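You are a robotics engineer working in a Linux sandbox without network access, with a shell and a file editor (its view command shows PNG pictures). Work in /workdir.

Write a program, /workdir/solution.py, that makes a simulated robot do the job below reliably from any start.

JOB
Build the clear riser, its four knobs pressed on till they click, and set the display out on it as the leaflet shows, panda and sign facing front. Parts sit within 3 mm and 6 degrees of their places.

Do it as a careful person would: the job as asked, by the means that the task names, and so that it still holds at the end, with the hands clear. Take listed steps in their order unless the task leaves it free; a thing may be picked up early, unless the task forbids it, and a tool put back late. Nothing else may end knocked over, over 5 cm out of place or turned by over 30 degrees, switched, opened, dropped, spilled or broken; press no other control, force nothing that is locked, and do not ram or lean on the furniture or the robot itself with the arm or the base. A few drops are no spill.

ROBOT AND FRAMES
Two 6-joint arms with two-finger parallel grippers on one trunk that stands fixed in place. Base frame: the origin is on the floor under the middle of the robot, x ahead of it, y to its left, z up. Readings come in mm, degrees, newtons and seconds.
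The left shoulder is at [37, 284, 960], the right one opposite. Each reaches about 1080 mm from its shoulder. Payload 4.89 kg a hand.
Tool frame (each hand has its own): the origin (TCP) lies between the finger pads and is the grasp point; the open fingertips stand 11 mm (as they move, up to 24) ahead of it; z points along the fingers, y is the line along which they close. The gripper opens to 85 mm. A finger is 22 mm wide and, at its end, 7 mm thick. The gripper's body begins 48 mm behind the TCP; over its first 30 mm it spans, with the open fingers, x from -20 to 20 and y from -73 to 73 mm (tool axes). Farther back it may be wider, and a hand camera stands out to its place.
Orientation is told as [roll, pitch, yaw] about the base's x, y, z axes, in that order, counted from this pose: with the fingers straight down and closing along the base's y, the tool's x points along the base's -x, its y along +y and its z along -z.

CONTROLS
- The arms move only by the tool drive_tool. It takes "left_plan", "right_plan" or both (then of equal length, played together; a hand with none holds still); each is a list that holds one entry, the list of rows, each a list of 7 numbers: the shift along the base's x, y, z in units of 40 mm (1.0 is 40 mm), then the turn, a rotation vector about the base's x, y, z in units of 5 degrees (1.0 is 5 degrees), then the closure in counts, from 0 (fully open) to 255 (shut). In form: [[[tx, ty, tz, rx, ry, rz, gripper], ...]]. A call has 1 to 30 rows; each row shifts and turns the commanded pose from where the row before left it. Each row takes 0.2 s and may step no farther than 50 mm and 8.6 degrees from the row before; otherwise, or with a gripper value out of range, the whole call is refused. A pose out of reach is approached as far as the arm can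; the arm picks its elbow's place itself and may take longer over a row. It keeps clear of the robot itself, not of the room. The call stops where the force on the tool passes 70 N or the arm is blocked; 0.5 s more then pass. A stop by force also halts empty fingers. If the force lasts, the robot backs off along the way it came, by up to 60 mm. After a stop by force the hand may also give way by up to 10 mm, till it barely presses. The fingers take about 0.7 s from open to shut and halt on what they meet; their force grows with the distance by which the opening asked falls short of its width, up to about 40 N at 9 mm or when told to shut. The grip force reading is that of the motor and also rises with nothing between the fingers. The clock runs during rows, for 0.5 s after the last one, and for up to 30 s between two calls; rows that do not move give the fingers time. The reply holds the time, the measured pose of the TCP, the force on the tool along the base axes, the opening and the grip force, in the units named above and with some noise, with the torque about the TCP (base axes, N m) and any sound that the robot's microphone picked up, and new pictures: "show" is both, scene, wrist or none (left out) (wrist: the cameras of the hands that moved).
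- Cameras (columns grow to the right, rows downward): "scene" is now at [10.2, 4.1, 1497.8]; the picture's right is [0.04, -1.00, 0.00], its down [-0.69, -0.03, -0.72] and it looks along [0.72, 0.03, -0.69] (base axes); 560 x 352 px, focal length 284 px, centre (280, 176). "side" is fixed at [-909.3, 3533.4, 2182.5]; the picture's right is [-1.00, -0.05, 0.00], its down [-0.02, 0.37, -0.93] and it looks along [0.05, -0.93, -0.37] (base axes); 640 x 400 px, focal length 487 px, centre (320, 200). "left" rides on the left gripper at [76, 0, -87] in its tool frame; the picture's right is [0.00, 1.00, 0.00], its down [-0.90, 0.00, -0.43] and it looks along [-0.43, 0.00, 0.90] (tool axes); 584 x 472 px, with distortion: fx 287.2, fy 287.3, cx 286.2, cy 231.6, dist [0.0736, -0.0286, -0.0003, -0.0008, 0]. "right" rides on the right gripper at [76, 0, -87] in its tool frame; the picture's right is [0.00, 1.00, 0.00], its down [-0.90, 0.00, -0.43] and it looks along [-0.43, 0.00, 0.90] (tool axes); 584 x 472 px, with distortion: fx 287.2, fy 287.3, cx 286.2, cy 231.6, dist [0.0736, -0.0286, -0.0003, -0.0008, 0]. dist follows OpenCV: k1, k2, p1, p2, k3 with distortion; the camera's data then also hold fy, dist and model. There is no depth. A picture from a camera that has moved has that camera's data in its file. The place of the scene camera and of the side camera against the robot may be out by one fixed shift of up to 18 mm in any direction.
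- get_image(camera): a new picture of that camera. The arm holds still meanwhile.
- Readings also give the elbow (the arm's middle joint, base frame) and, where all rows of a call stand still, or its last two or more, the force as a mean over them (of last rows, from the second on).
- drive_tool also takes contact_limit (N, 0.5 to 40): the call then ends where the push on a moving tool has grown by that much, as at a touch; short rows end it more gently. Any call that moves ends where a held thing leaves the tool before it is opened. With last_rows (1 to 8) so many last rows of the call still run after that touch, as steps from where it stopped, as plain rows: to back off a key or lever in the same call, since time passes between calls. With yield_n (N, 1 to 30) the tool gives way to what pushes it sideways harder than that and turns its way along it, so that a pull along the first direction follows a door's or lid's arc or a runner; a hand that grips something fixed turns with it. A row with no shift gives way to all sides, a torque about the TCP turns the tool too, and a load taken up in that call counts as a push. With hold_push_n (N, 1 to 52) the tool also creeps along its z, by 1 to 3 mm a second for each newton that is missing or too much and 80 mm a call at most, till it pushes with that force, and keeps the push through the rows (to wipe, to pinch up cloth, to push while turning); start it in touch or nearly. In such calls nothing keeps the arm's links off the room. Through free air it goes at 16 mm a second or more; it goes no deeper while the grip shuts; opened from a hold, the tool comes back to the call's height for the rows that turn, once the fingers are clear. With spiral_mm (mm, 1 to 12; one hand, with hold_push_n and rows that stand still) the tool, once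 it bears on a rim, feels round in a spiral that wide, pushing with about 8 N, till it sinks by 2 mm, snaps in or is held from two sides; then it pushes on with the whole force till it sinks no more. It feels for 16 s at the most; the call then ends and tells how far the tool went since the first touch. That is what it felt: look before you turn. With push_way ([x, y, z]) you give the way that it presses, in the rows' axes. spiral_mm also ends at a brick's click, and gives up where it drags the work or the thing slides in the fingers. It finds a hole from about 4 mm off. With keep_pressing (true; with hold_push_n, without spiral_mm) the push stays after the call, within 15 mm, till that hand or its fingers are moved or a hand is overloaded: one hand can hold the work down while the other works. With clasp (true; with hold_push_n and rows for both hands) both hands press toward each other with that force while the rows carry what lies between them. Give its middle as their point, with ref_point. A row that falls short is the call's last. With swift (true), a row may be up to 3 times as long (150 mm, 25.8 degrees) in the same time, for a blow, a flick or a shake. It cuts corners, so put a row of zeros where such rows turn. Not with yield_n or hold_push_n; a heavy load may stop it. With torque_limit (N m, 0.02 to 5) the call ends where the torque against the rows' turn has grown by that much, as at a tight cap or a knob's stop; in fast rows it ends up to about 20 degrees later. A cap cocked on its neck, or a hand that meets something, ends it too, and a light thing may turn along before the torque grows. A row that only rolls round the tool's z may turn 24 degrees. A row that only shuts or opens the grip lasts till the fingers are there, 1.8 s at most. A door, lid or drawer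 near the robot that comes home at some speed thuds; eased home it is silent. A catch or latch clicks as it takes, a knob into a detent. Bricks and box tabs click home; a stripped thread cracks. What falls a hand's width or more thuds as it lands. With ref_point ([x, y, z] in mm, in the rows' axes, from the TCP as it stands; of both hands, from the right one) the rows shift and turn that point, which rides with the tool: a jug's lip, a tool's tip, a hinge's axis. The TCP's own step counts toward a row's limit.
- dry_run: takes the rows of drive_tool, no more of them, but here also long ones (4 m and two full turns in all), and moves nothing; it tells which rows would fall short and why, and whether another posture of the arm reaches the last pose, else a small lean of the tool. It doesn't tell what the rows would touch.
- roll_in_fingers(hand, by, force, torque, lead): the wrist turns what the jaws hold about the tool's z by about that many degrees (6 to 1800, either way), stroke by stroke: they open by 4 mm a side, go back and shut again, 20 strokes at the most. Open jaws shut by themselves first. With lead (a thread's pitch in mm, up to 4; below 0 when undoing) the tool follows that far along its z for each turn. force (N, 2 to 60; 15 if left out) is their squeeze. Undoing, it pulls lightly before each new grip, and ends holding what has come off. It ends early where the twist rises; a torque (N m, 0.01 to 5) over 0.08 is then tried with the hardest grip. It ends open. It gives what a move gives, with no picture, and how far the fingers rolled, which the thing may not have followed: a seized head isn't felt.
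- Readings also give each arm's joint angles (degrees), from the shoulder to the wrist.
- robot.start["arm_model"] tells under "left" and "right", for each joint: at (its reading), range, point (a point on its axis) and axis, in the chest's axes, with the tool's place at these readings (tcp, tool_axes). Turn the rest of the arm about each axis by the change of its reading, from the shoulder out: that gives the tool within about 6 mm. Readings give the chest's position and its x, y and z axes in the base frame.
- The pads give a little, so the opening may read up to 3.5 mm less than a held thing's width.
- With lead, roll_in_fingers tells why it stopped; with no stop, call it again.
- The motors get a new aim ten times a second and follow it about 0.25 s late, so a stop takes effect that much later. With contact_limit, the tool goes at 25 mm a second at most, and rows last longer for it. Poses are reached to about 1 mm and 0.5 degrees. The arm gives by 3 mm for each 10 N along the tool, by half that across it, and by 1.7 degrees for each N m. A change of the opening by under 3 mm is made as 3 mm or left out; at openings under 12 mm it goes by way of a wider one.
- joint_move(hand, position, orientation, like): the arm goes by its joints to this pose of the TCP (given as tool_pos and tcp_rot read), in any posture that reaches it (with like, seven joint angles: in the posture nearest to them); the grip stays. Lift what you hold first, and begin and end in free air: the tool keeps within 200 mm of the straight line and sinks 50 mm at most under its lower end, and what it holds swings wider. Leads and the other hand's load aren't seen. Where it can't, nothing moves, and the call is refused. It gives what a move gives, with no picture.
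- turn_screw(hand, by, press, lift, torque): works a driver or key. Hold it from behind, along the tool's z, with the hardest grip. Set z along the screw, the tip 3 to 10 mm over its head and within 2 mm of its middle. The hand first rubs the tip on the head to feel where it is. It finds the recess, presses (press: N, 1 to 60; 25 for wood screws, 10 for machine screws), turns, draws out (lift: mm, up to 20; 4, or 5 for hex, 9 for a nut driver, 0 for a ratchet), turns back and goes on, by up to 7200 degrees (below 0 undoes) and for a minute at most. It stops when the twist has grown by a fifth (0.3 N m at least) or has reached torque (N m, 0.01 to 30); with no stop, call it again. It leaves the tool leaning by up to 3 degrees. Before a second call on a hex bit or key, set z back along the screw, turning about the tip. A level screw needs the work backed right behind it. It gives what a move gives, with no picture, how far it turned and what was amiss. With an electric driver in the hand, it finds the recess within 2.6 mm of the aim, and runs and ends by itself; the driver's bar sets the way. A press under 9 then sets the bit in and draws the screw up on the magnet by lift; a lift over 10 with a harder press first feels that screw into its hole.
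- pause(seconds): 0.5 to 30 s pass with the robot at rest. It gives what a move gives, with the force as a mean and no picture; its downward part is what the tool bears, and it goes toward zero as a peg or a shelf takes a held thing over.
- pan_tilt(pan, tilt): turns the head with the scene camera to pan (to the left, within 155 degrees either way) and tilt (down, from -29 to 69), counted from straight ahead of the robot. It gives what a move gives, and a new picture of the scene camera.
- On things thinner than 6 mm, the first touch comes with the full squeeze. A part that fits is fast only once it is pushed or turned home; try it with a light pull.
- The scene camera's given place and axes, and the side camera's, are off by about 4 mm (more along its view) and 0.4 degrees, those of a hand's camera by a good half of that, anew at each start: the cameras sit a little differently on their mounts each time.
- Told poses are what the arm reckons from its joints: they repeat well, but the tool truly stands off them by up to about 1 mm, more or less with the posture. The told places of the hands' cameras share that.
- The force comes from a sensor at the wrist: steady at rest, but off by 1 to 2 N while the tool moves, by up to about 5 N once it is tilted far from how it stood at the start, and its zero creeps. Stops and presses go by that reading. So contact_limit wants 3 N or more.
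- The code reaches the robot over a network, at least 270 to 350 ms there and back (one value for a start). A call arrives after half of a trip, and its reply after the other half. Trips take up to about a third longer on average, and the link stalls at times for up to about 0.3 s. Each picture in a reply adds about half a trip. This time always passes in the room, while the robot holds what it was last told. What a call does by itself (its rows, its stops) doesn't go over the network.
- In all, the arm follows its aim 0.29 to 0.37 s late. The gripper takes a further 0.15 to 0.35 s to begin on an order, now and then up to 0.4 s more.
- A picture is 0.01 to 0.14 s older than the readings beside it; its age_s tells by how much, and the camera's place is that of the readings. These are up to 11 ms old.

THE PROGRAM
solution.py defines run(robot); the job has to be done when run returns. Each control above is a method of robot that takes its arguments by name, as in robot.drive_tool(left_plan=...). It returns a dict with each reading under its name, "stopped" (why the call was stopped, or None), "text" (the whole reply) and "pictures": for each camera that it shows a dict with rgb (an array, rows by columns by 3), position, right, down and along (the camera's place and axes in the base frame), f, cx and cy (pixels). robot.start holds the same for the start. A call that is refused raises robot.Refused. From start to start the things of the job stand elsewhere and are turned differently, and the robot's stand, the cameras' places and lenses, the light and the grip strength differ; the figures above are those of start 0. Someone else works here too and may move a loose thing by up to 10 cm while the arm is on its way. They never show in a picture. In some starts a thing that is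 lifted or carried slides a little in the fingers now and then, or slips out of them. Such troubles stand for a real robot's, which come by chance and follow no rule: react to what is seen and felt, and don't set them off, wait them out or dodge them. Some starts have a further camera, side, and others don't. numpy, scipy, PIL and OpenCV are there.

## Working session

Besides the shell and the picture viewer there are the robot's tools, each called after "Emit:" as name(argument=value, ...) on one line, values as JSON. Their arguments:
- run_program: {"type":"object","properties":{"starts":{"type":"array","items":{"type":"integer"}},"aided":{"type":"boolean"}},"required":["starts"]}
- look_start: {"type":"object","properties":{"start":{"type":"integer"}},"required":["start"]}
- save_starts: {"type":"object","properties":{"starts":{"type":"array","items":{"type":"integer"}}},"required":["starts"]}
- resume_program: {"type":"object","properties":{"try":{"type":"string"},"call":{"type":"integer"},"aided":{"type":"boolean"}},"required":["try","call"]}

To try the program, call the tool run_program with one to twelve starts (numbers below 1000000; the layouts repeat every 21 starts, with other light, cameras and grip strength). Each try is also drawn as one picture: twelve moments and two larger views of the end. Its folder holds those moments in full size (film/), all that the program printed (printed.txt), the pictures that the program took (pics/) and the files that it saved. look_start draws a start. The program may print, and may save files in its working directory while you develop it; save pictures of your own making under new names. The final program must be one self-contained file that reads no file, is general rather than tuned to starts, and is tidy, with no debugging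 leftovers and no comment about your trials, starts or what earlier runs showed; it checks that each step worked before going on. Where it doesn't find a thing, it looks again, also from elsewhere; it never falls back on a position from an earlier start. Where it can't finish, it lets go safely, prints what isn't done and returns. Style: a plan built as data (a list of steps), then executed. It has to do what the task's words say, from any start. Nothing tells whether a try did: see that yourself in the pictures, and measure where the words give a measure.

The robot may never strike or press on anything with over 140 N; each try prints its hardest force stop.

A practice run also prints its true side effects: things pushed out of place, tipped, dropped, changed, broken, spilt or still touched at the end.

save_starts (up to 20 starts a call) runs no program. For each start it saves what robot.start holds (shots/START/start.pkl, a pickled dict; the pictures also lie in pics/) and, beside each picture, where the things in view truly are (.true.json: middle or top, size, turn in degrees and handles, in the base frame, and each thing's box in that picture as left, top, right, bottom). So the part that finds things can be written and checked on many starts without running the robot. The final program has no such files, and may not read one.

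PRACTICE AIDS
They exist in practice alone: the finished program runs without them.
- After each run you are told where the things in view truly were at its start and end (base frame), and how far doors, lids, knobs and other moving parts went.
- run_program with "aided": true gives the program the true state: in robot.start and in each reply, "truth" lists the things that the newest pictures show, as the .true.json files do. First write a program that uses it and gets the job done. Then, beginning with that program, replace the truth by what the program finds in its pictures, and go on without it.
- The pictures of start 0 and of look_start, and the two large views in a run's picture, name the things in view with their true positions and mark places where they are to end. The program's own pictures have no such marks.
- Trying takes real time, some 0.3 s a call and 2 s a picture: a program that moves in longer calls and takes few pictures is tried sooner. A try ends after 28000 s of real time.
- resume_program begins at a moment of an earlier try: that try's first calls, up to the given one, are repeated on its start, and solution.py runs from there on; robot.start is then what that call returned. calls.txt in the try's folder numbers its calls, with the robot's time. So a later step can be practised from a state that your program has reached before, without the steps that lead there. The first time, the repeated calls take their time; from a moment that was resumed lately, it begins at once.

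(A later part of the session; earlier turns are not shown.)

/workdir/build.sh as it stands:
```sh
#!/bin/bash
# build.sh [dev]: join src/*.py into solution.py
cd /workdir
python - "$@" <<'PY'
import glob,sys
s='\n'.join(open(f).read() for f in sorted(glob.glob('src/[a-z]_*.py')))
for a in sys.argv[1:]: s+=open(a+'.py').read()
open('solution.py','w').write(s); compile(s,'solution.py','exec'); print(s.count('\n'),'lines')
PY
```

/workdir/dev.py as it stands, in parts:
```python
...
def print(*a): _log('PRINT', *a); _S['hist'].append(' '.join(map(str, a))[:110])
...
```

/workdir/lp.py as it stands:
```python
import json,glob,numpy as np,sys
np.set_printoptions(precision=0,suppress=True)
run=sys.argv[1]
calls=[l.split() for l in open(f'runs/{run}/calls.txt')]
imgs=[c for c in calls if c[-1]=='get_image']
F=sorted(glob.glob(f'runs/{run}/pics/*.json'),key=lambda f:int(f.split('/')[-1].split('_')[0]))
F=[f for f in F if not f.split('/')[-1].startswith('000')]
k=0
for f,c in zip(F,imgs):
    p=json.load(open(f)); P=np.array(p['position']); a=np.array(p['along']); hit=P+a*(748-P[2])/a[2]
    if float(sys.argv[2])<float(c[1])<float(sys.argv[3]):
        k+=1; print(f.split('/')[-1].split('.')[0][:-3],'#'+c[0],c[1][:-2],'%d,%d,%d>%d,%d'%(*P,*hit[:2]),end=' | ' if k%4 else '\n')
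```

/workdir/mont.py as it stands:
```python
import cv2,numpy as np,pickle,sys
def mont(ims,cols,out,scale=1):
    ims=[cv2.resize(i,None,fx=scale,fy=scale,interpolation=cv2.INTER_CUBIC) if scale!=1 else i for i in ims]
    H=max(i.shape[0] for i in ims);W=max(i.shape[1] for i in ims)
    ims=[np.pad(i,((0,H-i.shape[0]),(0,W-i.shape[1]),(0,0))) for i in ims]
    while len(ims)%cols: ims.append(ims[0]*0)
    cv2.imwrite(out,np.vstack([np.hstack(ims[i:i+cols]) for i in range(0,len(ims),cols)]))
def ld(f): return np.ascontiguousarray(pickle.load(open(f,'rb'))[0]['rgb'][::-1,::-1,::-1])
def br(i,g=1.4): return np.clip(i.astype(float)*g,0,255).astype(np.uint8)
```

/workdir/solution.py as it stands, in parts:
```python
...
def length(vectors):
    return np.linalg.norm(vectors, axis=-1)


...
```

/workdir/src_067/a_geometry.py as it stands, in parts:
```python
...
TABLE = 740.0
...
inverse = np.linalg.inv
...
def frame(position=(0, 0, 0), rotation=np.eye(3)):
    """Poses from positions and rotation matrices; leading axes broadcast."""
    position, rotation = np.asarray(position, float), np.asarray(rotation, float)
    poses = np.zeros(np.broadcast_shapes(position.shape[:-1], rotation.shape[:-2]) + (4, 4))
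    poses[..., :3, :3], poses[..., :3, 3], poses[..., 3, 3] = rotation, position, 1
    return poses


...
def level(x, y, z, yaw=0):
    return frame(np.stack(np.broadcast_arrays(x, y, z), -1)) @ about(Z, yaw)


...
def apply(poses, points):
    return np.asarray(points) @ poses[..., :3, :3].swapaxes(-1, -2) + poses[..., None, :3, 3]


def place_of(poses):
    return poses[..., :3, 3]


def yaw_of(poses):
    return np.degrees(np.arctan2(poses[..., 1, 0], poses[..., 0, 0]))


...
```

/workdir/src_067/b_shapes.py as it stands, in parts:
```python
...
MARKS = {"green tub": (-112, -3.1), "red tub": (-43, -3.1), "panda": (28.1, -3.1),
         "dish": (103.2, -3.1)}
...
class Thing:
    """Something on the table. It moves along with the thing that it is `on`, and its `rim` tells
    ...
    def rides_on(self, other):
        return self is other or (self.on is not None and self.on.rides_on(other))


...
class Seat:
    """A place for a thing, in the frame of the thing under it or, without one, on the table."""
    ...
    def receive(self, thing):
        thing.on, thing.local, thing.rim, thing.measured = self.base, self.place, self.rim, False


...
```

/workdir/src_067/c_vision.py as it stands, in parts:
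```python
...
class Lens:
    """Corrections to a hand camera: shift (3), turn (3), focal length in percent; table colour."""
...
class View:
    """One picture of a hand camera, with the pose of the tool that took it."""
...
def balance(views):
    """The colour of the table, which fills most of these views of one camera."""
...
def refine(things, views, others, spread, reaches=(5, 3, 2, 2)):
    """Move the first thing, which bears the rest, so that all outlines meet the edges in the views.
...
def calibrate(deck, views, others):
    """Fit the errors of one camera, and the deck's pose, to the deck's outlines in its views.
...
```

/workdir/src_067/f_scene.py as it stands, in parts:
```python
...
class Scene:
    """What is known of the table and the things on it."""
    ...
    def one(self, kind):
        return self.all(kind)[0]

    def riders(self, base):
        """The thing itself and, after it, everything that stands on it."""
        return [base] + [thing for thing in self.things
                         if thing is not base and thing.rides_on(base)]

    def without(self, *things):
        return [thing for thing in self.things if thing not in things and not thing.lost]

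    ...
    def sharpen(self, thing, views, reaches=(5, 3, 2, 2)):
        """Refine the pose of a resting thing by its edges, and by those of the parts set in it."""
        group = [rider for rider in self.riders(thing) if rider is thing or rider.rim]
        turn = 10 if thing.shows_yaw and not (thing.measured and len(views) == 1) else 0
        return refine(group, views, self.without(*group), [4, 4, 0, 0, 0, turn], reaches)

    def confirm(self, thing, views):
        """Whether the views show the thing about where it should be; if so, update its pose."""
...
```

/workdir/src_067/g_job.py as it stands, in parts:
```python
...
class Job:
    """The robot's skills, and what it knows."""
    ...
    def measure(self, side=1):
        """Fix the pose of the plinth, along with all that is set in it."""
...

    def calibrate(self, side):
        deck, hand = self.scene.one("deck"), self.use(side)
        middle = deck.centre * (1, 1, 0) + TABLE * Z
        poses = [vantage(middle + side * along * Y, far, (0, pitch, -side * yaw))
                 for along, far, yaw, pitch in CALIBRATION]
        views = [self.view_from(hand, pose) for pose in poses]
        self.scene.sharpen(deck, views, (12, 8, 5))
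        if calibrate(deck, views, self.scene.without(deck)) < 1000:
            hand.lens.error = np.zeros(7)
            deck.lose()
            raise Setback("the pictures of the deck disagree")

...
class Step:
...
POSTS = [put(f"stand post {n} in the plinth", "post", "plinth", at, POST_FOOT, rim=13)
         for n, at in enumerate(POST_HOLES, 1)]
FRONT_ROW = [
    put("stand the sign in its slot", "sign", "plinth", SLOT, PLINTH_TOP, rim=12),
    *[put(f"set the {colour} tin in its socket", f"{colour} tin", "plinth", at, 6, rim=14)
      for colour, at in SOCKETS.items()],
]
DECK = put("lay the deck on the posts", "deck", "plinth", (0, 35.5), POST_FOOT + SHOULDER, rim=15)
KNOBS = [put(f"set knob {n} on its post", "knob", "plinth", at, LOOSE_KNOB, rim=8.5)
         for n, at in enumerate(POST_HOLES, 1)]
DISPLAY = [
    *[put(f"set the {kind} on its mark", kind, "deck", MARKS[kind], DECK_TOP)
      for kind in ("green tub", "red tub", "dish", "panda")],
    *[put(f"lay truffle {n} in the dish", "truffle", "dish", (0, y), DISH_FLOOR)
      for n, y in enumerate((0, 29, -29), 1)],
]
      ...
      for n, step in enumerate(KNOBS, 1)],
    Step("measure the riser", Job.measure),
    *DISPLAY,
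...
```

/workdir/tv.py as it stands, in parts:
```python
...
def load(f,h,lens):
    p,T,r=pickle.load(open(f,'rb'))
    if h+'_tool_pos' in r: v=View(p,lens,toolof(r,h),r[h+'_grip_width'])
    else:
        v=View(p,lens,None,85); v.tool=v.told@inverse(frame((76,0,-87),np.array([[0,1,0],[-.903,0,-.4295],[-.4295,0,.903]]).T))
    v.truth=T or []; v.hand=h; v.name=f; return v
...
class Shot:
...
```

```bash
cd /workdir && grep -n "^def \|^class \|    def " src/c_vision.py; sed -n '/^def refine/,/^def calibrate/p' src/c_vision.py | head -150; sed -n 150,180p src/b_shapes.py; python - <<'EOF'
import json,glob
f=sorted(glob.glob('/workdir/shots/*/pics/*scene*.true.json')+glob.glob('/workdir/shots/*/*scene*.true.json'))[0]
print(f); d=json.load(open(f)); print(str([t for t in (d if isinstance(d,list) else d.get('things')) if 'deck' in str(t)])[:900])
EOF
```

```text
29:def bits_of(part):
33:def square(size):
37:def backdrop(image, size):
43:class Lens:
49:class View:
52:    def __init__(self, picture, lens, tool, opening):
60:    def correct(self):
64:    def project(self, points):
75:    def lookup(self, image, pixels):
80:    def cover(self, mask, pose, part):
88:    def own_hand(self):
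95:    def hidden(self, others=(), thing=None):
106:    def veiled(self, others):
114:    def behind(self, other, thing):
121:    def colours(self):
140:def table_grid(spacing):
146:def balance(views):
157:def table_outline(views):
169:def sky():
179:def template(shape, rest):
200:class Matcher:
205:    def __init__(self, thing, views, others, rest):
212:    def blind(spots):
216:    def tally(self, poses, stride=1):
233:    def score(self, poses, stride=1):
237:    def likeness(self, pose, least=0.01):
243:    def coverage(self, spot):
254:    def climb(self, pose, step, turn):
265:    def search(self, spots, allowed, step):
287:def contour(view, things):
315:def edges(view, things, hidden, reach):
323:    def at(shift):
343:def misfit(view, points, found, across):
347:def refine(things, views, others, spread, reaches=(5, 3, 2, 2)):
359:    def motion(values):
369:        def residuals(guess):
383:def best_fit(thing, starts, views, others, least=0.5, spread=(3, 3, 4, 3, 3, 3)):
393:def read_sign(sign, view):
396:    def lettered(low, high):
409:def read_post(post, views, others):
417:    def seen(images, poses, points):
421:    def shine(poses, along=np.linspace(-53, 53, 23), most=np.inf):
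425:    def steps(poses, radius, along):
455:def calibrate(deck, views, others):
462:    def adopt(guess):
472:        def residuals(guess):
def refine(things, views, others, spread, reaches=(5, 3, 2, 2)):
    """Move the first thing, which bears the rest, so that all outlines meet the edges in the views.

    `spread` tells how far it may be off along and about the base's axes; 0 holds that motion
    fixed. Returns how many outline points then lie on an edge, and what share that is of those
    in sight."""
    spread = np.array(spread, float)
    free = spread > 0
    base, start, middle = things[0], things[0].pose, things[0].centre
    masks = [view.hidden([other for other in others if not view.behind(other, base)], base)
             for view in views]

    def motion(values):
        change = np.zeros(6)
        change[free] = values * spread[free]
        return nudged(frame(), change, middle)

    values = np.zeros(free.sum())
    for reach in reaches:
        sightings = [edges(view, things, mask, reach) for view, mask in zip(views, masks)]
        undo = inverse(motion(values))

        def residuals(guess):
            moved = motion(guess) @ undo
            return np.concatenate([misfit(view, apply(moved, points), *rest)
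                                   for view, (points, *rest) in zip(views, sightings)])

        values = least_squares(lambda guess: np.r_[residuals(guess), guess * reach / 4], values,
                               loss="cauchy", f_scale=reach / 4, max_nfev=12).x
        base.pose = motion(values) @ start
    agreeing = (abs(residuals(values)) < 0.8).sum()
    in_sight = sum((~view.lookup(mask, view.project(contour(view, things)[0]))).sum()
                   for view, mask in zip(views, masks))
    return agreeing, agreeing / max(in_sight, 1)


def best_fit(thing, starts, views, others, least=0.5, spread=(3, 3, 4, 3, 3, 3)):
    """Refine a thing from several starts; it takes the best pose if that fits well enough."""
    expected, fits = thing.pose, []
    for thing.pose in starts:
        fits.append((*refine([thing], views, others, spread, (8, 5, 3, 2)), thing.pose))
    _, share, pose = max(fits, key=lambda fit: fit[0])
    thing.pose = pose if share > least else expected
    return share > least


def read_sign(sign, view):
    """Of the four poses in which the sign has the same outline, take the one that its lettering
    tells: the headline is at the top of its front, and its foot and its back are plain."""
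    def lettered(low, high):
        x, z = grid(np.arange(-25, 25), np.arange(low, high))
        pixels = view.project(apply(sign.pose, np.c_[x, np.full(len(x), -2), z]))
        dark, light = np.percentile(view.lookup(view.rgb, pixels)[:, 1], (25, 92))
        return light > 1.5 * dark

    if apply(inverse(sign.pose), [view.eye])[0, 1] > 0:
        sign.pose = sign.pose @ about(Z, 180)
    if not lettered(44, 53):
        turn = (0, 180, 0) if lettered(30, 40) else (0, 0, 180)
        sign.pose = nudged(sign.pose, [0, 0, 0, *turn], sign.shape.middle)


def read_post(post, views, others):
    """Fit a lying post by its gleam, for it mirrors the table and its outline hardly shows. Its
    peg is the end that gleams farther beyond the shoulder. Tells whether it is a post at all."""
    sights = [np.float32(~view.hidden(others, post)) for view in views]
    shades = [np.log(view.rgb[..., 2] + 8) for view in views]       # in blue, wood is dark
    gleams = [cv2.GaussianBlur((shade - backdrop(shade, 25) - 0.3) * sight, (0, 0), 2)
              for shade, sight in zip(shades, sights)]

    def seen(images, poses, points):
        pixels = [view.project(apply(poses, points)).T[::-1] for view in views]
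        return np.array([map_coordinates(*pair, order=1).T for pair in zip(images, pixels)])

    def shine(poses, along=np.linspace(-53, 53, 23), most=np.inf):
        line = np.c_[np.where(abs(along) < 42, -3.7, -1.8), 0 * along, along]
        return seen(gleams, poses, line).clip(max=most).mean((0, 2))

    def steps(poses, radius, along):
        angles, out = np.radians(np.arange(-45, 46, 10)), 0.8 * np.sign(along) * Z
        arc = np.c_[-radius * np.cos(angles), radius * np.sin(angles), 0 * angles + along]
        fall = seen(shades, poses, arc - out) - seen(shades, poses, arc + out)
        return fall * seen(sights, poses, arc)

    # These poses lie in the middle of its barrel, with z along it and -x upward.
    # The underside of each half has to bear on something.
    middle = frame(55.5 * Z)
    halves = [np.array([(7.5 if z < 43 else 3.6, 0, end * z, 0) for z in range(0, 55, 3)])
              for end in (-1, 1)]
    pose, ground = post.pose @ middle, Relief(others)
    for count, step in ((7, 2), (3, 0.7)):
        span = np.arange(-count, count + 1) * step
        side, turn, up, tilt = grid(span, span, 1.5 * span, 1.5 * span)
        poses = pose @ level(-up, side, 0) @ turned(np.c_[turn, tilt, 0 * up])
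        unrest = sum(abs(ground.overlap(poses, half, 0)) for half in halves)
        pose = poses[(shine(poses) - 0.012 * unrest - 0.002 * abs(tilt_of(poses) - 90)).argmax()]
    poses = pose @ level(0, 0, np.arange(-30, 30, 0.1))
    inside, beyond = np.r_[-54:-44, 45:55], np.r_[-63:-57, 58:64]
    best = (shine(poses, inside, 0.1) - shine(poses, beyond, 0.1)).argmax()
    poses = poses[max(best - 50, 0):best + 50]
    tips = sum(steps(poses, 3.6, end).clip(min=0).mean((0, 2)) for end in (-55.5, 55.5))
    shoulders = sum(abs(steps(poses, 7.5, end)).mean((0, 2)) for end in (-42.5, 42.5))
    shoulders *= abs(np.arange(len(poses)) - tips.argmax()) < 18
    pose = poses[shoulders.argmax()] @ about(X, 180 * (tips.argmax() < shoulders.argmax()))
    post.pose = pose @ inverse(middle)
    return min(tips.max(), shoulders.max()) > 0.12 and shine(pose[None])[0] > 0.1


def calibrate(deck, views, others):
POST_HOLES = [(-163, 73.5), (163, 73.5), (-163, -2.5), (163, -2.5)]
SOCKETS = {"yellow": (-125, -60), "orange": (-55, -60), "blue": (15, -60)}
SLOT = (110, -60)
MARKS = {"green tub": (-112, -3.1), "red tub": (-43, -3.1), "panda": (28.1, -3.1),
         "dish": (103.2, -3.1)}
RACK_HOLES = [(x, 0) for x in (-72, -24, 24, 72)]
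PLINTH_TOP, RACK_TOP, DECK_TOP, DISH_FLOOR, SHOULDER = 20, 18, 5, 4, 98


def plinth_shape():
    flat = dict(bottom=PLINTH_TOP - 0.1, top=PLINTH_TOP + 0.1, role="print")
    parts = [slab("wood", 189.8, 94.7, 0, PLINTH_TOP, role="support"),
             slab("brass", 44.8, 8, PLINTH_TOP, PLINTH_TOP + 12, SLOT)]
    parts += [drum("", 3.9, at=at, **flat) for at in POST_HOLES]
    for colour, (x, y) in SOCKETS.items():
        parts += [drum(colour, 19.6, at=(x, y), **flat),
                  slab(colour, 22, 6.8, at=(x, y - 28.1), **flat)]
    return Shape(parts)


def deck_shape():
    line = dict(bottom=DECK_TOP - 0.5, top=DECK_TOP - 0.4, role="line")
    return Shape([slab("line", 30.3, 24.3, at=MARKS["green tub"], corner=4, **line),
                  slab("line", 30.3, 24.3, at=MARKS["red tub"], corner=4, **line),
                  drum("line", 27.4, at=MARKS["panda"], **line),
                  slab("line", 29.3, 51.3, at=MARKS["dish"], corner=4, **line),
                  slab("", 180, 57.5, 0, DECK_TOP, role="clear"),
                  slab("", 148, 2, DECK_TOP, 30, (0, 55.5), role="clear")])


def tin_shape(colour):
/workdir/shots/0/pics/000_scene.true.json
[{'name': 'clear riser deck', 'centre': [688.0, 64.0, 755.0], 'size': [360.0, 115.0, 30.0], 'yaw': 97.0, 'tilt': 0, 'foot_top_z': [740.0, 770.0], 'box': [218, 186, 324, 217]}]
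```

```bash
cd /workdir && cat > t94.py <<'EOF'
from tv import *
np.set_printoptions(precision=2)
D=[];I=[]
for d in sorted(glob.glob('runs/042_start*')):
    fs=sorted(glob.glob(d+'/p*_look_at_ends_*.pkl'))
    S=[Shot(f) for f in fs]
    for step in ('measure the riser','look the display over'):
        s=[x for x in S if x.step==step][-2:]
        if len(s)<2: continue
        sc=s[0].scene; V=[x.view for x in s]; pl,dk=sc.one('plinth'),sc.one('deck')
        sc.confirm(pl,V); both=pl.pose; dboth=dk.pose
        n1=refine([pl]+[t for t in sc.riders(pl) if t.rim and t.kind not in('deck','knob')],V,[t for t in sc.things if t.on is dk or not t.rides_on(pl)],[4,4,0,0,0,10]); palone=pl.pose; pl.pose=both
        n2=refine([dk],V,[t for t in sc.without(dk) if t is not pl and t.kind!='post'],[4,4,0,0,0,10]); dalone=dk.pose
        dk.pose=dboth
        n3=refine([dk],V,[t for t in sc.without(dk) if t is not pl and t.kind!='post'],[4,4,4,0,0,10]); dz=dk.pose; dk.pose=dalone
        out=''
        if step[0]=='l':
            e=[]
            for k in MARKS:
                t=sc.one(k); sc.confirm(t,V); e.append((place_of(t.pose)-apply(dk.pose,[(*MARKS[k],5)])[0])[:2])
            I.append(e); out=np.ravel(e)
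        else: D.append(np.r_[(place_of(palone)-place_of(both))[:2],(place_of(dalone)-place_of(dboth))[:2],place_of(dz)-place_of(dboth)])
        print(d[-3:],step[:4],'plinth alone',(place_of(palone)-place_of(both))[:2],n1[0],'deck alone',(place_of(dalone)-place_of(dboth))[:2],n2[0],'free z',place_of(dz)-place_of(dboth),out)
print(np.mean(D,0),np.std(D,0)); print(np.mean(I,0),np.std(I,0))
EOF
python t94.py
```

```text
121 meas plinth alone [0.36 0.16] 1016 deck alone [-0.6  -0.19] 571 free z [-0.73 -0.16  0.29] 
121 look plinth alone [0.18 0.06] 908 deck alone [-0.97 -0.35] 184 free z [-1.03 -0.33  0.16] [ 1.32 -0.21  0.97  0.34  1.35  1.13  0.86  0.57]
122 meas plinth alone [ 0.22 -0.4 ] 1012 deck alone [-0.3   0.47] 590 free z [-0.53  0.49  0.51] 
122 look plinth alone [ 0.2 -0.1] 936 deck alone [-0.53  0.7 ] 183 free z [-0.54  0.7   0.03] [-0.52 -0.67  0.41 -0.6   0.71 -0.15 -0.23  0.06]
123 meas plinth alone [0.2  0.43] 979 deck alone [-0.41 -0.3 ] 611 free z [-0.52 -0.31  0.24] 
123 look plinth alone [ 0.15 -0.02] 961 deck alone [-0.72 -0.82] 192 free z [-0.75 -0.79  0.1 ] [ 0.8   0.49 -0.13  0.19  1.42  0.11  0.36  0.03]
124 meas plinth alone [ 0.28 -0.13] 976 deck alone [-0.34  0.06] 614 free z [-0.26  0.05 -0.19] 
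124 look plinth alone [0.06 0.03] 915 deck alone [-0.33  0.02] 173 free z [-0.52  0.12  0.47] [-0.63 -0.37  0.65  0.11  0.57  0.14  1.01 -0.33]
126 meas plinth alone [0.02 0.48] 1011 deck alone [-0.03 -0.21] 620 free z [-0.04 -0.21  0.01] 
126 look plinth alone [0.01 0.08] 926 deck alone [ 0.05 -0.52] 190 free z [ 0.03 -0.5   0.06] [-0.44  2.18  0.43  1.41  0.23 -0.49  0.39  0.98]
127 meas plinth alone [ 0.29 -0.5 ] 1037 deck alone [-0.53  0.33] 621 free z [-0.54  0.33  0.04] 
127 look plinth alone [ 0.15 -0.11] 936 deck alone [-0.49  0.63] 183 free z [-0.46  0.62 -0.08] [ 0.21 -0.55  0.85 -0.38  0.57 -0.92  1.58 -0.28]
128 meas plinth alone [ 0.06 -0.42] 962 deck alone [0.01 0.2 ] 548 free z [ 0.02  0.2  -0.01] 
128 look plinth alone [ 0.08 -0.08] 829 deck alone [-0.09  0.45] 172 free z [-0.11  0.46  0.04] [-0.05  0.04  0.11 -0.01  0.99 -0.32 -0.01 -0.79]
129 meas plinth alone [ 0.09 -0.11] 989 deck alone [-0.15  0.2 ] 573 free z [-0.52  0.25  0.76] 
129 look plinth alone [ 0.15 -0.01] 896 deck alone [-0.61  0.05] 170 free z [-0.58  0.03 -0.11] [-0.33 -0.12 -0.03 -0.68  0.76 -0.1   1.36 -0.5 ]
130 meas plinth alone [0.28 0.45] 1007 deck alone [-0.49 -0.41] 624 free z [-0.7  -0.44  0.48] 
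130 look plinth alone [0.13 0.05] 963 deck alone [-0.74 -0.65] 172 free z [-0.73 -0.65 -0.02] [ 0.13  0.45 -0.13  2.14  1.2   0.92  0.65 -0.13]
131 meas plinth alone [-0.06  0.24] 945 deck alone [ 0.16 -0.15] 558 free z [ 0.34 -0.24 -0.36] 
131 look plinth alone [-0.01  0.12] 854 deck alone [ 0.14 -0.34] 158 free z [ 0.22 -0.41 -0.23] [-0.43  0.86 -1.38 -0.26  0.09 -0.04  0.06 -0.29]
132 meas plinth alone [-0.01 -0.09] 1009 deck alone [0.02 0.02] 551 free z [-0.2   0.06  0.46] 
132 look plinth alone [ 0.01 -0.1 ] 931 deck alone [-0.18  0.07] 180 free z [-0.16  0.06 -0.06] [-0.89 -0.28 -1.35 -0.39  0.63  0.14  0.31  0.79]
133 meas plinth alone [ 0.3  -0.19] 963 deck alone [-0.55  0.13] 586 free z [-0.55  0.13  0.01] 
133 look plinth alone [ 0.17 -0.09] 905 deck alone [-0.73  0.26] 179 free z [-0.66  0.23 -0.2 ] [ 0.41  0.29 -0.13  0.51  1.9  -0.47  0.3  -0.34]
[ 0.17 -0.01 -0.27  0.01 -0.35  0.01  0.19] [0.14 0.34 0.25 0.26 0.31 0.27 0.31]
[[-0.04  0.17]
 [ 0.02  0.2 ]
 [ 0.87 -0.  ]
 [ 0.55 -0.02]] [[0.62 0.74]
 [0.72 0.8 ]
 [0.5  0.55]
 [0.53 0.52]]
```

```bash
cd /workdir && sed -n 43,120p src/c_vision.py; sed -n 455,480p src/c_vision.py; python lp.py 067_start203 0 80; grep -ln "fake191" *.py; cat runs/067_start203/pics/447_right.json
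```

```text
class Lens:
    """Corrections to a hand camera: shift (3), turn (3), focal length in percent; table colour."""
    error: np.ndarray = field(default_factory=lambda: np.zeros(7))
    grey: np.ndarray = None


class View:
    """One picture of a hand camera, with the pose of the tool that took it."""

    def __init__(self, picture, lens, tool, opening):
        self.picture, self.lens, self.tool, self.opening = picture, lens, tool, opening
        self.rgb = cv2.GaussianBlur(picture["rgb"].astype(np.float32), (0, 0), 0.7)
        self.size = np.array(self.rgb.shape[1::-1])
        left, _, right = np.linalg.svd([picture[axis] for axis in ("right", "down", "along")])
        self.told = frame(picture["position"], (left @ right).T)
        self.correct()

    def correct(self):
        self.camera = nudged(self.told, self.lens.error[:6])
        self.eye = place_of(self.camera)

    def project(self, points):
        """Pixel positions of points; those behind the camera land far outside the picture."""
        picture, local = self.picture, (points - self.eye) @ self.camera[:3, :3]
        x, y = (local[..., i] / np.maximum(local[..., 2], 1) for i in (0, 1))
        k1, k2, p1, p2, k3 = picture["dist"]
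        r = np.minimum(x * x + y * y, 2)
        gain, zoom = 1 + r * (k1 + r * (k2 + r * k3)), 1 + self.lens.error[6] / 100
        u = (x * gain + 2 * p1 * x * y + p2 * (r + 2 * x * x)) * picture["f"] * zoom
        v = (y * gain + 2 * p2 * x * y + p1 * (r + 2 * y * y)) * picture["fy"] * zoom
        return np.stack([u + picture["cx"] - 0.5, v + picture["cy"] - 0.5], -1)

    def lookup(self, image, pixels):
        """The nearest pixels' values; what lies outside gets the value of the border."""
        index = np.clip(pixels + 0.5, 0, self.size - 1).astype(np.int32)
        return image[index[..., 1], index[..., 0]]

    def cover(self, mask, pose, part):
        points = apply(pose, part.points)
        points = points[(points - self.eye) @ self.camera[:3, 2] > 10]
        if len(points):
            corners = self.project(points).round().astype(np.int32)
            cv2.fillConvexPoly(mask, cv2.convexHull(corners), 1)

    @cached_property
    def own_hand(self):
        mask = np.zeros(self.rgb.shape[:2], np.uint8)
        mask[[0, -1]] = mask[:, [0, -1]] = 1
        for part in finger_parts(self.opening) + [PALM]:
            self.cover(mask, self.tool, part)
        return mask

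    def hidden(self, others=(), thing=None):
        """The pixels that show the hand, or other things that may hide the thing or pass for it."""
        mask = self.own_hand.copy()
        for other in others:
            hides = {"solid": True, "print": True, "line": other.rides_on(thing),
                     "support": thing and thing.shape.radius > 90 and not thing.rides_on(other)}
            for part in other.shape.parts:
                if hides.get(part.role):
                    self.cover(mask, other.pose, part)
        return cv2.dilate(mask, square(5)) > 0

    def veiled(self, others):
        """The pixels in which the deck, once it is on its posts, pales whatever is below it."""
        mask = np.zeros(self.rgb.shape[:2], np.uint8)
        for deck in [other for other in others if other.kind == "deck" and other.on]:
            for part in deck.shape.parts:
                self.cover(mask, deck.pose, part)
        return mask > 0

    def behind(self, other, thing):
        """Whether a small thing stands wholly beyond another one."""
        far, near = (length(apply(item.pose, item.shape.points)[:, :2] - self.eye[:2])
                     for item in (other, thing))
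        return other.kind in PORTABLE and far.min() > near.max()

    @cached_property
def calibrate(deck, views, others):
    """Fit the errors of one camera, and the deck's pose, to the deck's outlines in its views.
    Returns how many points of the outlines then lie on an edge."""
    start, lens = deck.pose, views[0].lens
    spread = np.array([30, 30, 10, 2, 2, 2, 0.3, 0.3, 0.3, 0.7])
    values = np.r_[0, 0, 0, lens.error] / spread

    def adopt(guess):
        (x, y, yaw), lens.error = np.split(guess * spread, [3])
        deck.pose = start @ level(x, y, 0, yaw)
        for view in views:
            view.correct()

    for reach in (9, 6, 4, 2.5, 2):
        sightings = [edges(view, [deck], view.hidden(others), reach) for view in views]
        undo = inverse(deck.pose)

        def residuals(guess):
            adopt(guess)
            return np.concatenate([misfit(view, apply(deck.pose @ undo, points), *rest)
                                   for view, (points, *rest) in zip(views, sightings)]
                                  + [guess * reach / 8] * 8)

        values = least_squares(residuals, values, loss="cauchy", f_scale=reach / 5, max_nfev=25).x
        adopt(values)
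    return (abs(residuals(values)) < 0.5).sum()
004_l #3 5 544,480,1167>743,480 | 006_l #5 9 744,419,1155>1012,419 | 009_l #7 12 619,149,1163>846,152 | 013_ri #10 19 639,-449,1162>864,-448
015_ri #12 22 742,-200,1155>1012,-200 | 018_ri #14 26 544,-80,1166>742,-77 | 021_ri #16 40 645,35,973>680,-66 | 023_ri #18 43 640,-33,916>681,-67
026_ri #20 46 604,185,893>678,123 | 028_ri #22 50 579,80,973>678,118 | 031_ri #24 54 663,68,915>682,118 | 033_ri #26 57 648,-166,894>680,-75
036_ri #28 61 754,-155,973>684,-72 | 038_ri #30 64 775,-57,897>687,17 | 042_l #33 76 644,45,973>680,146 | 045_l #35 79 639,115,916>680,149
mk.py
{"position": [833.6, 132.5, 1093.4], "right": [1.0, -0.0001, -0.0075], "down": [0.0006, -0.9955, 0.0946], "along": [-0.0074, -0.0946, -0.9955], "f": 287.2, "cx": 286.2, "cy": 231.6, "fy": 287.3, "dist": [0.0736, -0.0286, -0.0003, -0.0008, 0], "model": "radial", "age_s": 0.075}
```

```bash
cd /workdir && cat > t95.py <<'EOF'
from tv import *
import json
np.set_printoptions(precision=2)
run='runs/067_start203'
def V(f,lens,op=85):
    p=json.load(open(f[:-3]+'json')); p={k:np.array(v) if isinstance(v,list) else v for k,v in p.items()}; p['rgb']=cv2.imread(f)[...,::-1].copy()
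    v=View(p,lens,None,op); v.tool=v.told@inverse(frame((76,0,-87),np.array([[0,1,0],[-.903,0,-.4295],[-.4295,0,.903]]).T)); return v
L={'left':Lens(),'right':Lens()}
for h in L:
    fs=sorted(glob.glob(f'{run}/pics/*_{h}.png')); fs=[f for f in fs if '/000' not in f]
    vs=[V(f,L[h]) for f in fs[:11]]; L[h].grey=balance(vs[:3])
    dk=Thing('deck',level(682,41,TABLE,-94)); sc=Scene(); sc.things=[dk,Thing('plinth',level(864,37,TABLE,-89))]
    sc.sharpen(dk,vs[3:],(12,8,5)); print(h,calibrate(dk,vs[3:],sc.without(dk)),L[h].error,place_of(dk.pose),yaw_of(dk.pose))
def P(n,op=85):
    f=glob.glob(f'{run}/pics/{n:03d}_*.png')[0]; return V(f,L[f.split('_')[-1][:-4]],op)
sc=Scene(); pl=Thing('plinth',level(806,52,TABLE,-89.7)); sc.things=[pl]
def add(kind,base,place,rim):
    t=Thing(kind,frame()); Seat(sc.one(base),level(*place),rim).receive(t); sc.things.append(t); return t
for st in POSTS+FRONT_ROW+[DECK]+KNOBS: add(*st.details)
dk=sc.one('deck'); vs=[P(403,0),P(405,0)]
sc.confirm(pl,vs); print('both',place_of(pl.pose),place_of(dk.pose)); pl.measured=True
keep=pl.pose,dk.local
for i in range(3):
    print(sc.sharpen(dk,vs),'deck',place_of(dk.pose),yaw_of(dk.pose)); sc.sharpen(pl,vs); print('  group',place_of(pl.pose),place_of(dk.pose))
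new=pl.pose,dk.local
n0=len(sc.things)
for name,(pl.pose,dk.local) in (('old',keep),('new',new)):
    del sc.things[n0:]
    g=add(*DISPLAY[0].details)
    r=add(*DISPLAY[1].details); v=[P(447,53)]; sc.confirm(pl,v); sc.confirm(r,v); print(name,'447 deck',place_of(dk.pose),'red',place_of(r.pose),'local',place_of(r.local)[:2]-MARKS['red tub'])
    for st in DISPLAY[2:]: add(*st.details)
    v=[P(523,27),P(525,27)]; sc.confirm(pl,v)
    if name=='new': print(sc.sharpen(dk,v))
    print('  end deck',place_of(dk.pose))
    for k in MARKS: t=sc.one(k); sc.confirm(t,v); print('  ',k,place_of(t.pose),place_of(t.local)[:2]-MARKS[k])
EOF
python t95.py
```

```text
left 2196 [ 1.77 -1.67  2.1  -0.09 -0.24  0.04 -0.38] [682.25  40.71 740.  ] -94.02517570118634
right 2303 [-0.61 -2.36  2.59 -0.05  0.06  0.29 -0.26] [681.42  40.74 740.  ] -94.0869618157509
both [805.59  51.41 740.  ] [841.09  51.59 845.  ]
(np.int64(590), np.float64(0.9833333333333333)) deck [840.34  51.33 845.  ] -89.69480001999682
  group [805.73  51.57 740.  ] [840.47  51.48 845.  ]
(np.int64(590), np.float64(0.9833333333333333)) deck [840.34  51.33 845.  ] -89.69494732590674
  group [805.79  51.67 740.  ] [840.39  51.43 845.  ]
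(np.int64(592), np.float64(0.9833887043189369)) deck [840.34  51.32 845.  ] -89.69501068615995
  group [805.81  51.74 740.  ] [840.36  51.4  845.  ]
old 447 deck [840.91  51.75 845.  ] red [839.31  95.32 850.  ] local [-0.57  1.71]
  end deck [840.48  52.25 845.  ]
   green tub [836.07 164.19 850.  ] [ 0.03 -0.69]
   red tub [838.64  94.86 850.  ] [0.38 1.5 ]
   panda [837.23  22.67 850.  ] [ 1.46 -0.31]
   dish [838.87 -51.45 850.  ] [0.49 0.92]
new 447 deck [839.92  51.5  845.  ] red [839.31  95.32 850.  ] local [-0.82  2.72]
(np.int64(173), np.float64(0.9351351351351351))
  end deck [839.59  51.55 845.  ]
   green tub [836.07 164.17 850.  ] [-0.64  0.12]
   red tub [838.64  94.86 850.  ] [-0.31  2.36]
   panda [837.22  22.68 850.  ] [0.76 0.59]
   dish [838.87 -51.45 850.  ] [-0.21  1.88]
```

```bash
cd /workdir && python - <<'EOF'
p='src/g_job.py'
s=open(p).read()
old='''    def calibrate(self, side):
'''
new='''    def measure_riser(self):
        """The deck has some play on its pegs, so its marks are also fitted by themselves."""
        views = self.measure()
        for kind in ("deck", "plinth") * 2:
            self.scene.confirm(self.scene.one(kind), views)

    def calibrate(self, side):
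'''
assert s.count(old)==1
s=s.replace(old,new).replace('Step("measure the riser", Job.measure)','Step("measure the riser", Job.measure_riser)')
open(p,'w').write(s)
EOF
cat > t96.py <<'EOF'
from tv import *
np.set_printoptions(precision=2)
I={0:[],1:[]}
for d in sorted(glob.glob('runs/042_start*')):
    S=[Shot(f) for f in sorted(glob.glob(d+'/p*_look_at_ends_*.pkl'))]
    s=[x for x in S if x.step=='measure the riser'][-2:]
    j=Job.__new__(Job); sc=j.scene=s[0].scene; V=[x.view for x in s]; pl,dk=sc.one('plinth'),sc.one('deck')
    j.measure=lambda: (sc.confirm(pl,V),V)[1]
    l0=dk.local; t0=time.time(); j.measure_riser(); l1=dk.local
    out=[d[-3:],dk.measured,place_of(l1)-place_of(l0),'%.2f'%yaw_of(l1),'%.1fs'%(time.time()-t0)]
    e=[x for x in S if x.step=='look the display over'][-2:]
    sc=e[0].scene; V=[x.view for x in e]; pl,dk=sc.one('plinth'),sc.one('deck')
    for i,dk.local in enumerate((l0,l1)):
        sc.confirm(pl,V); r=[]
        for k in MARKS: t=sc.one(k); sc.confirm(t,V); r.append(place_of(t.local)[:2]-MARKS[k])
        I[i].append(r); out.append(length(np.array(r)))
    print(*out)
EOF
python t96.py; ./build.sh; awk 'length>100' solution.py
```

```text
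121 True [ 0.23 -0.79  0.  ] 0.04 0.7s [0.63 0.02 0.89 0.24] [1.16 0.8  1.55 0.8 ]
122 True [-0.66 -0.39 -0.  ] -0.07 0.7s [0.92 0.12 0.56 1.16] [0.94 0.55 0.52 0.43]
123 True [ 0.45 -0.54  0.  ] 0.21 0.7s [0.38 1.12 1.05 0.79] [0.75 0.33 1.17 0.31]
124 True [-0.11 -0.46  0.  ] -0.07 0.7s [0.76 0.45 0.25 0.52] [0.61 0.77 0.62 1.03]
126 True [ 0.36 -0.02  0.  ] -0.00 0.6s [1.7  1.03 1.04 0.62] [1.99 1.3  0.76 0.88]
127 True [-0.52 -0.66  0.  ] 0.12 0.7s [0.48 0.38 0.33 1.32] [0.46 0.92 0.97 1.62]
128 True [-0.34  0.    0.  ] 0.20 0.7s [0.65 0.43 0.98 0.39] [0.22 0.13 0.9  0.64]
129 True [-0.32 -0.19 -0.  ] 0.03 0.7s [0.84 0.87 0.12 0.8 ] [0.67 0.94 0.39 1.04]
130 True [ 0.62 -0.63  0.  ] 0.06 0.7s [0.75 1.75 0.54 0.78] [0.36 2.07 1.32 0.52]
131 True [0.25 0.21 0.  ] 0.05 0.7s [0.63 1.41 0.47 0.69] [0.81 1.44 0.23 0.46]
132 True [-0.06  0.02 -0.  ] -0.29 0.6s [0.52 1.33 0.37 0.99] [0.96 1.47 0.51 0.82]
133 True [-0.2 -0.7  0. ] 0.05 0.7s [0.7  1.19 1.2  0.33] [0.46 0.64 1.84 0.36]
2281 lines
```

```bash
cd /workdir && ./build.sh && cp -r src src_068 && cp solution.py solution_068.py
```

```text
2281 lines
```

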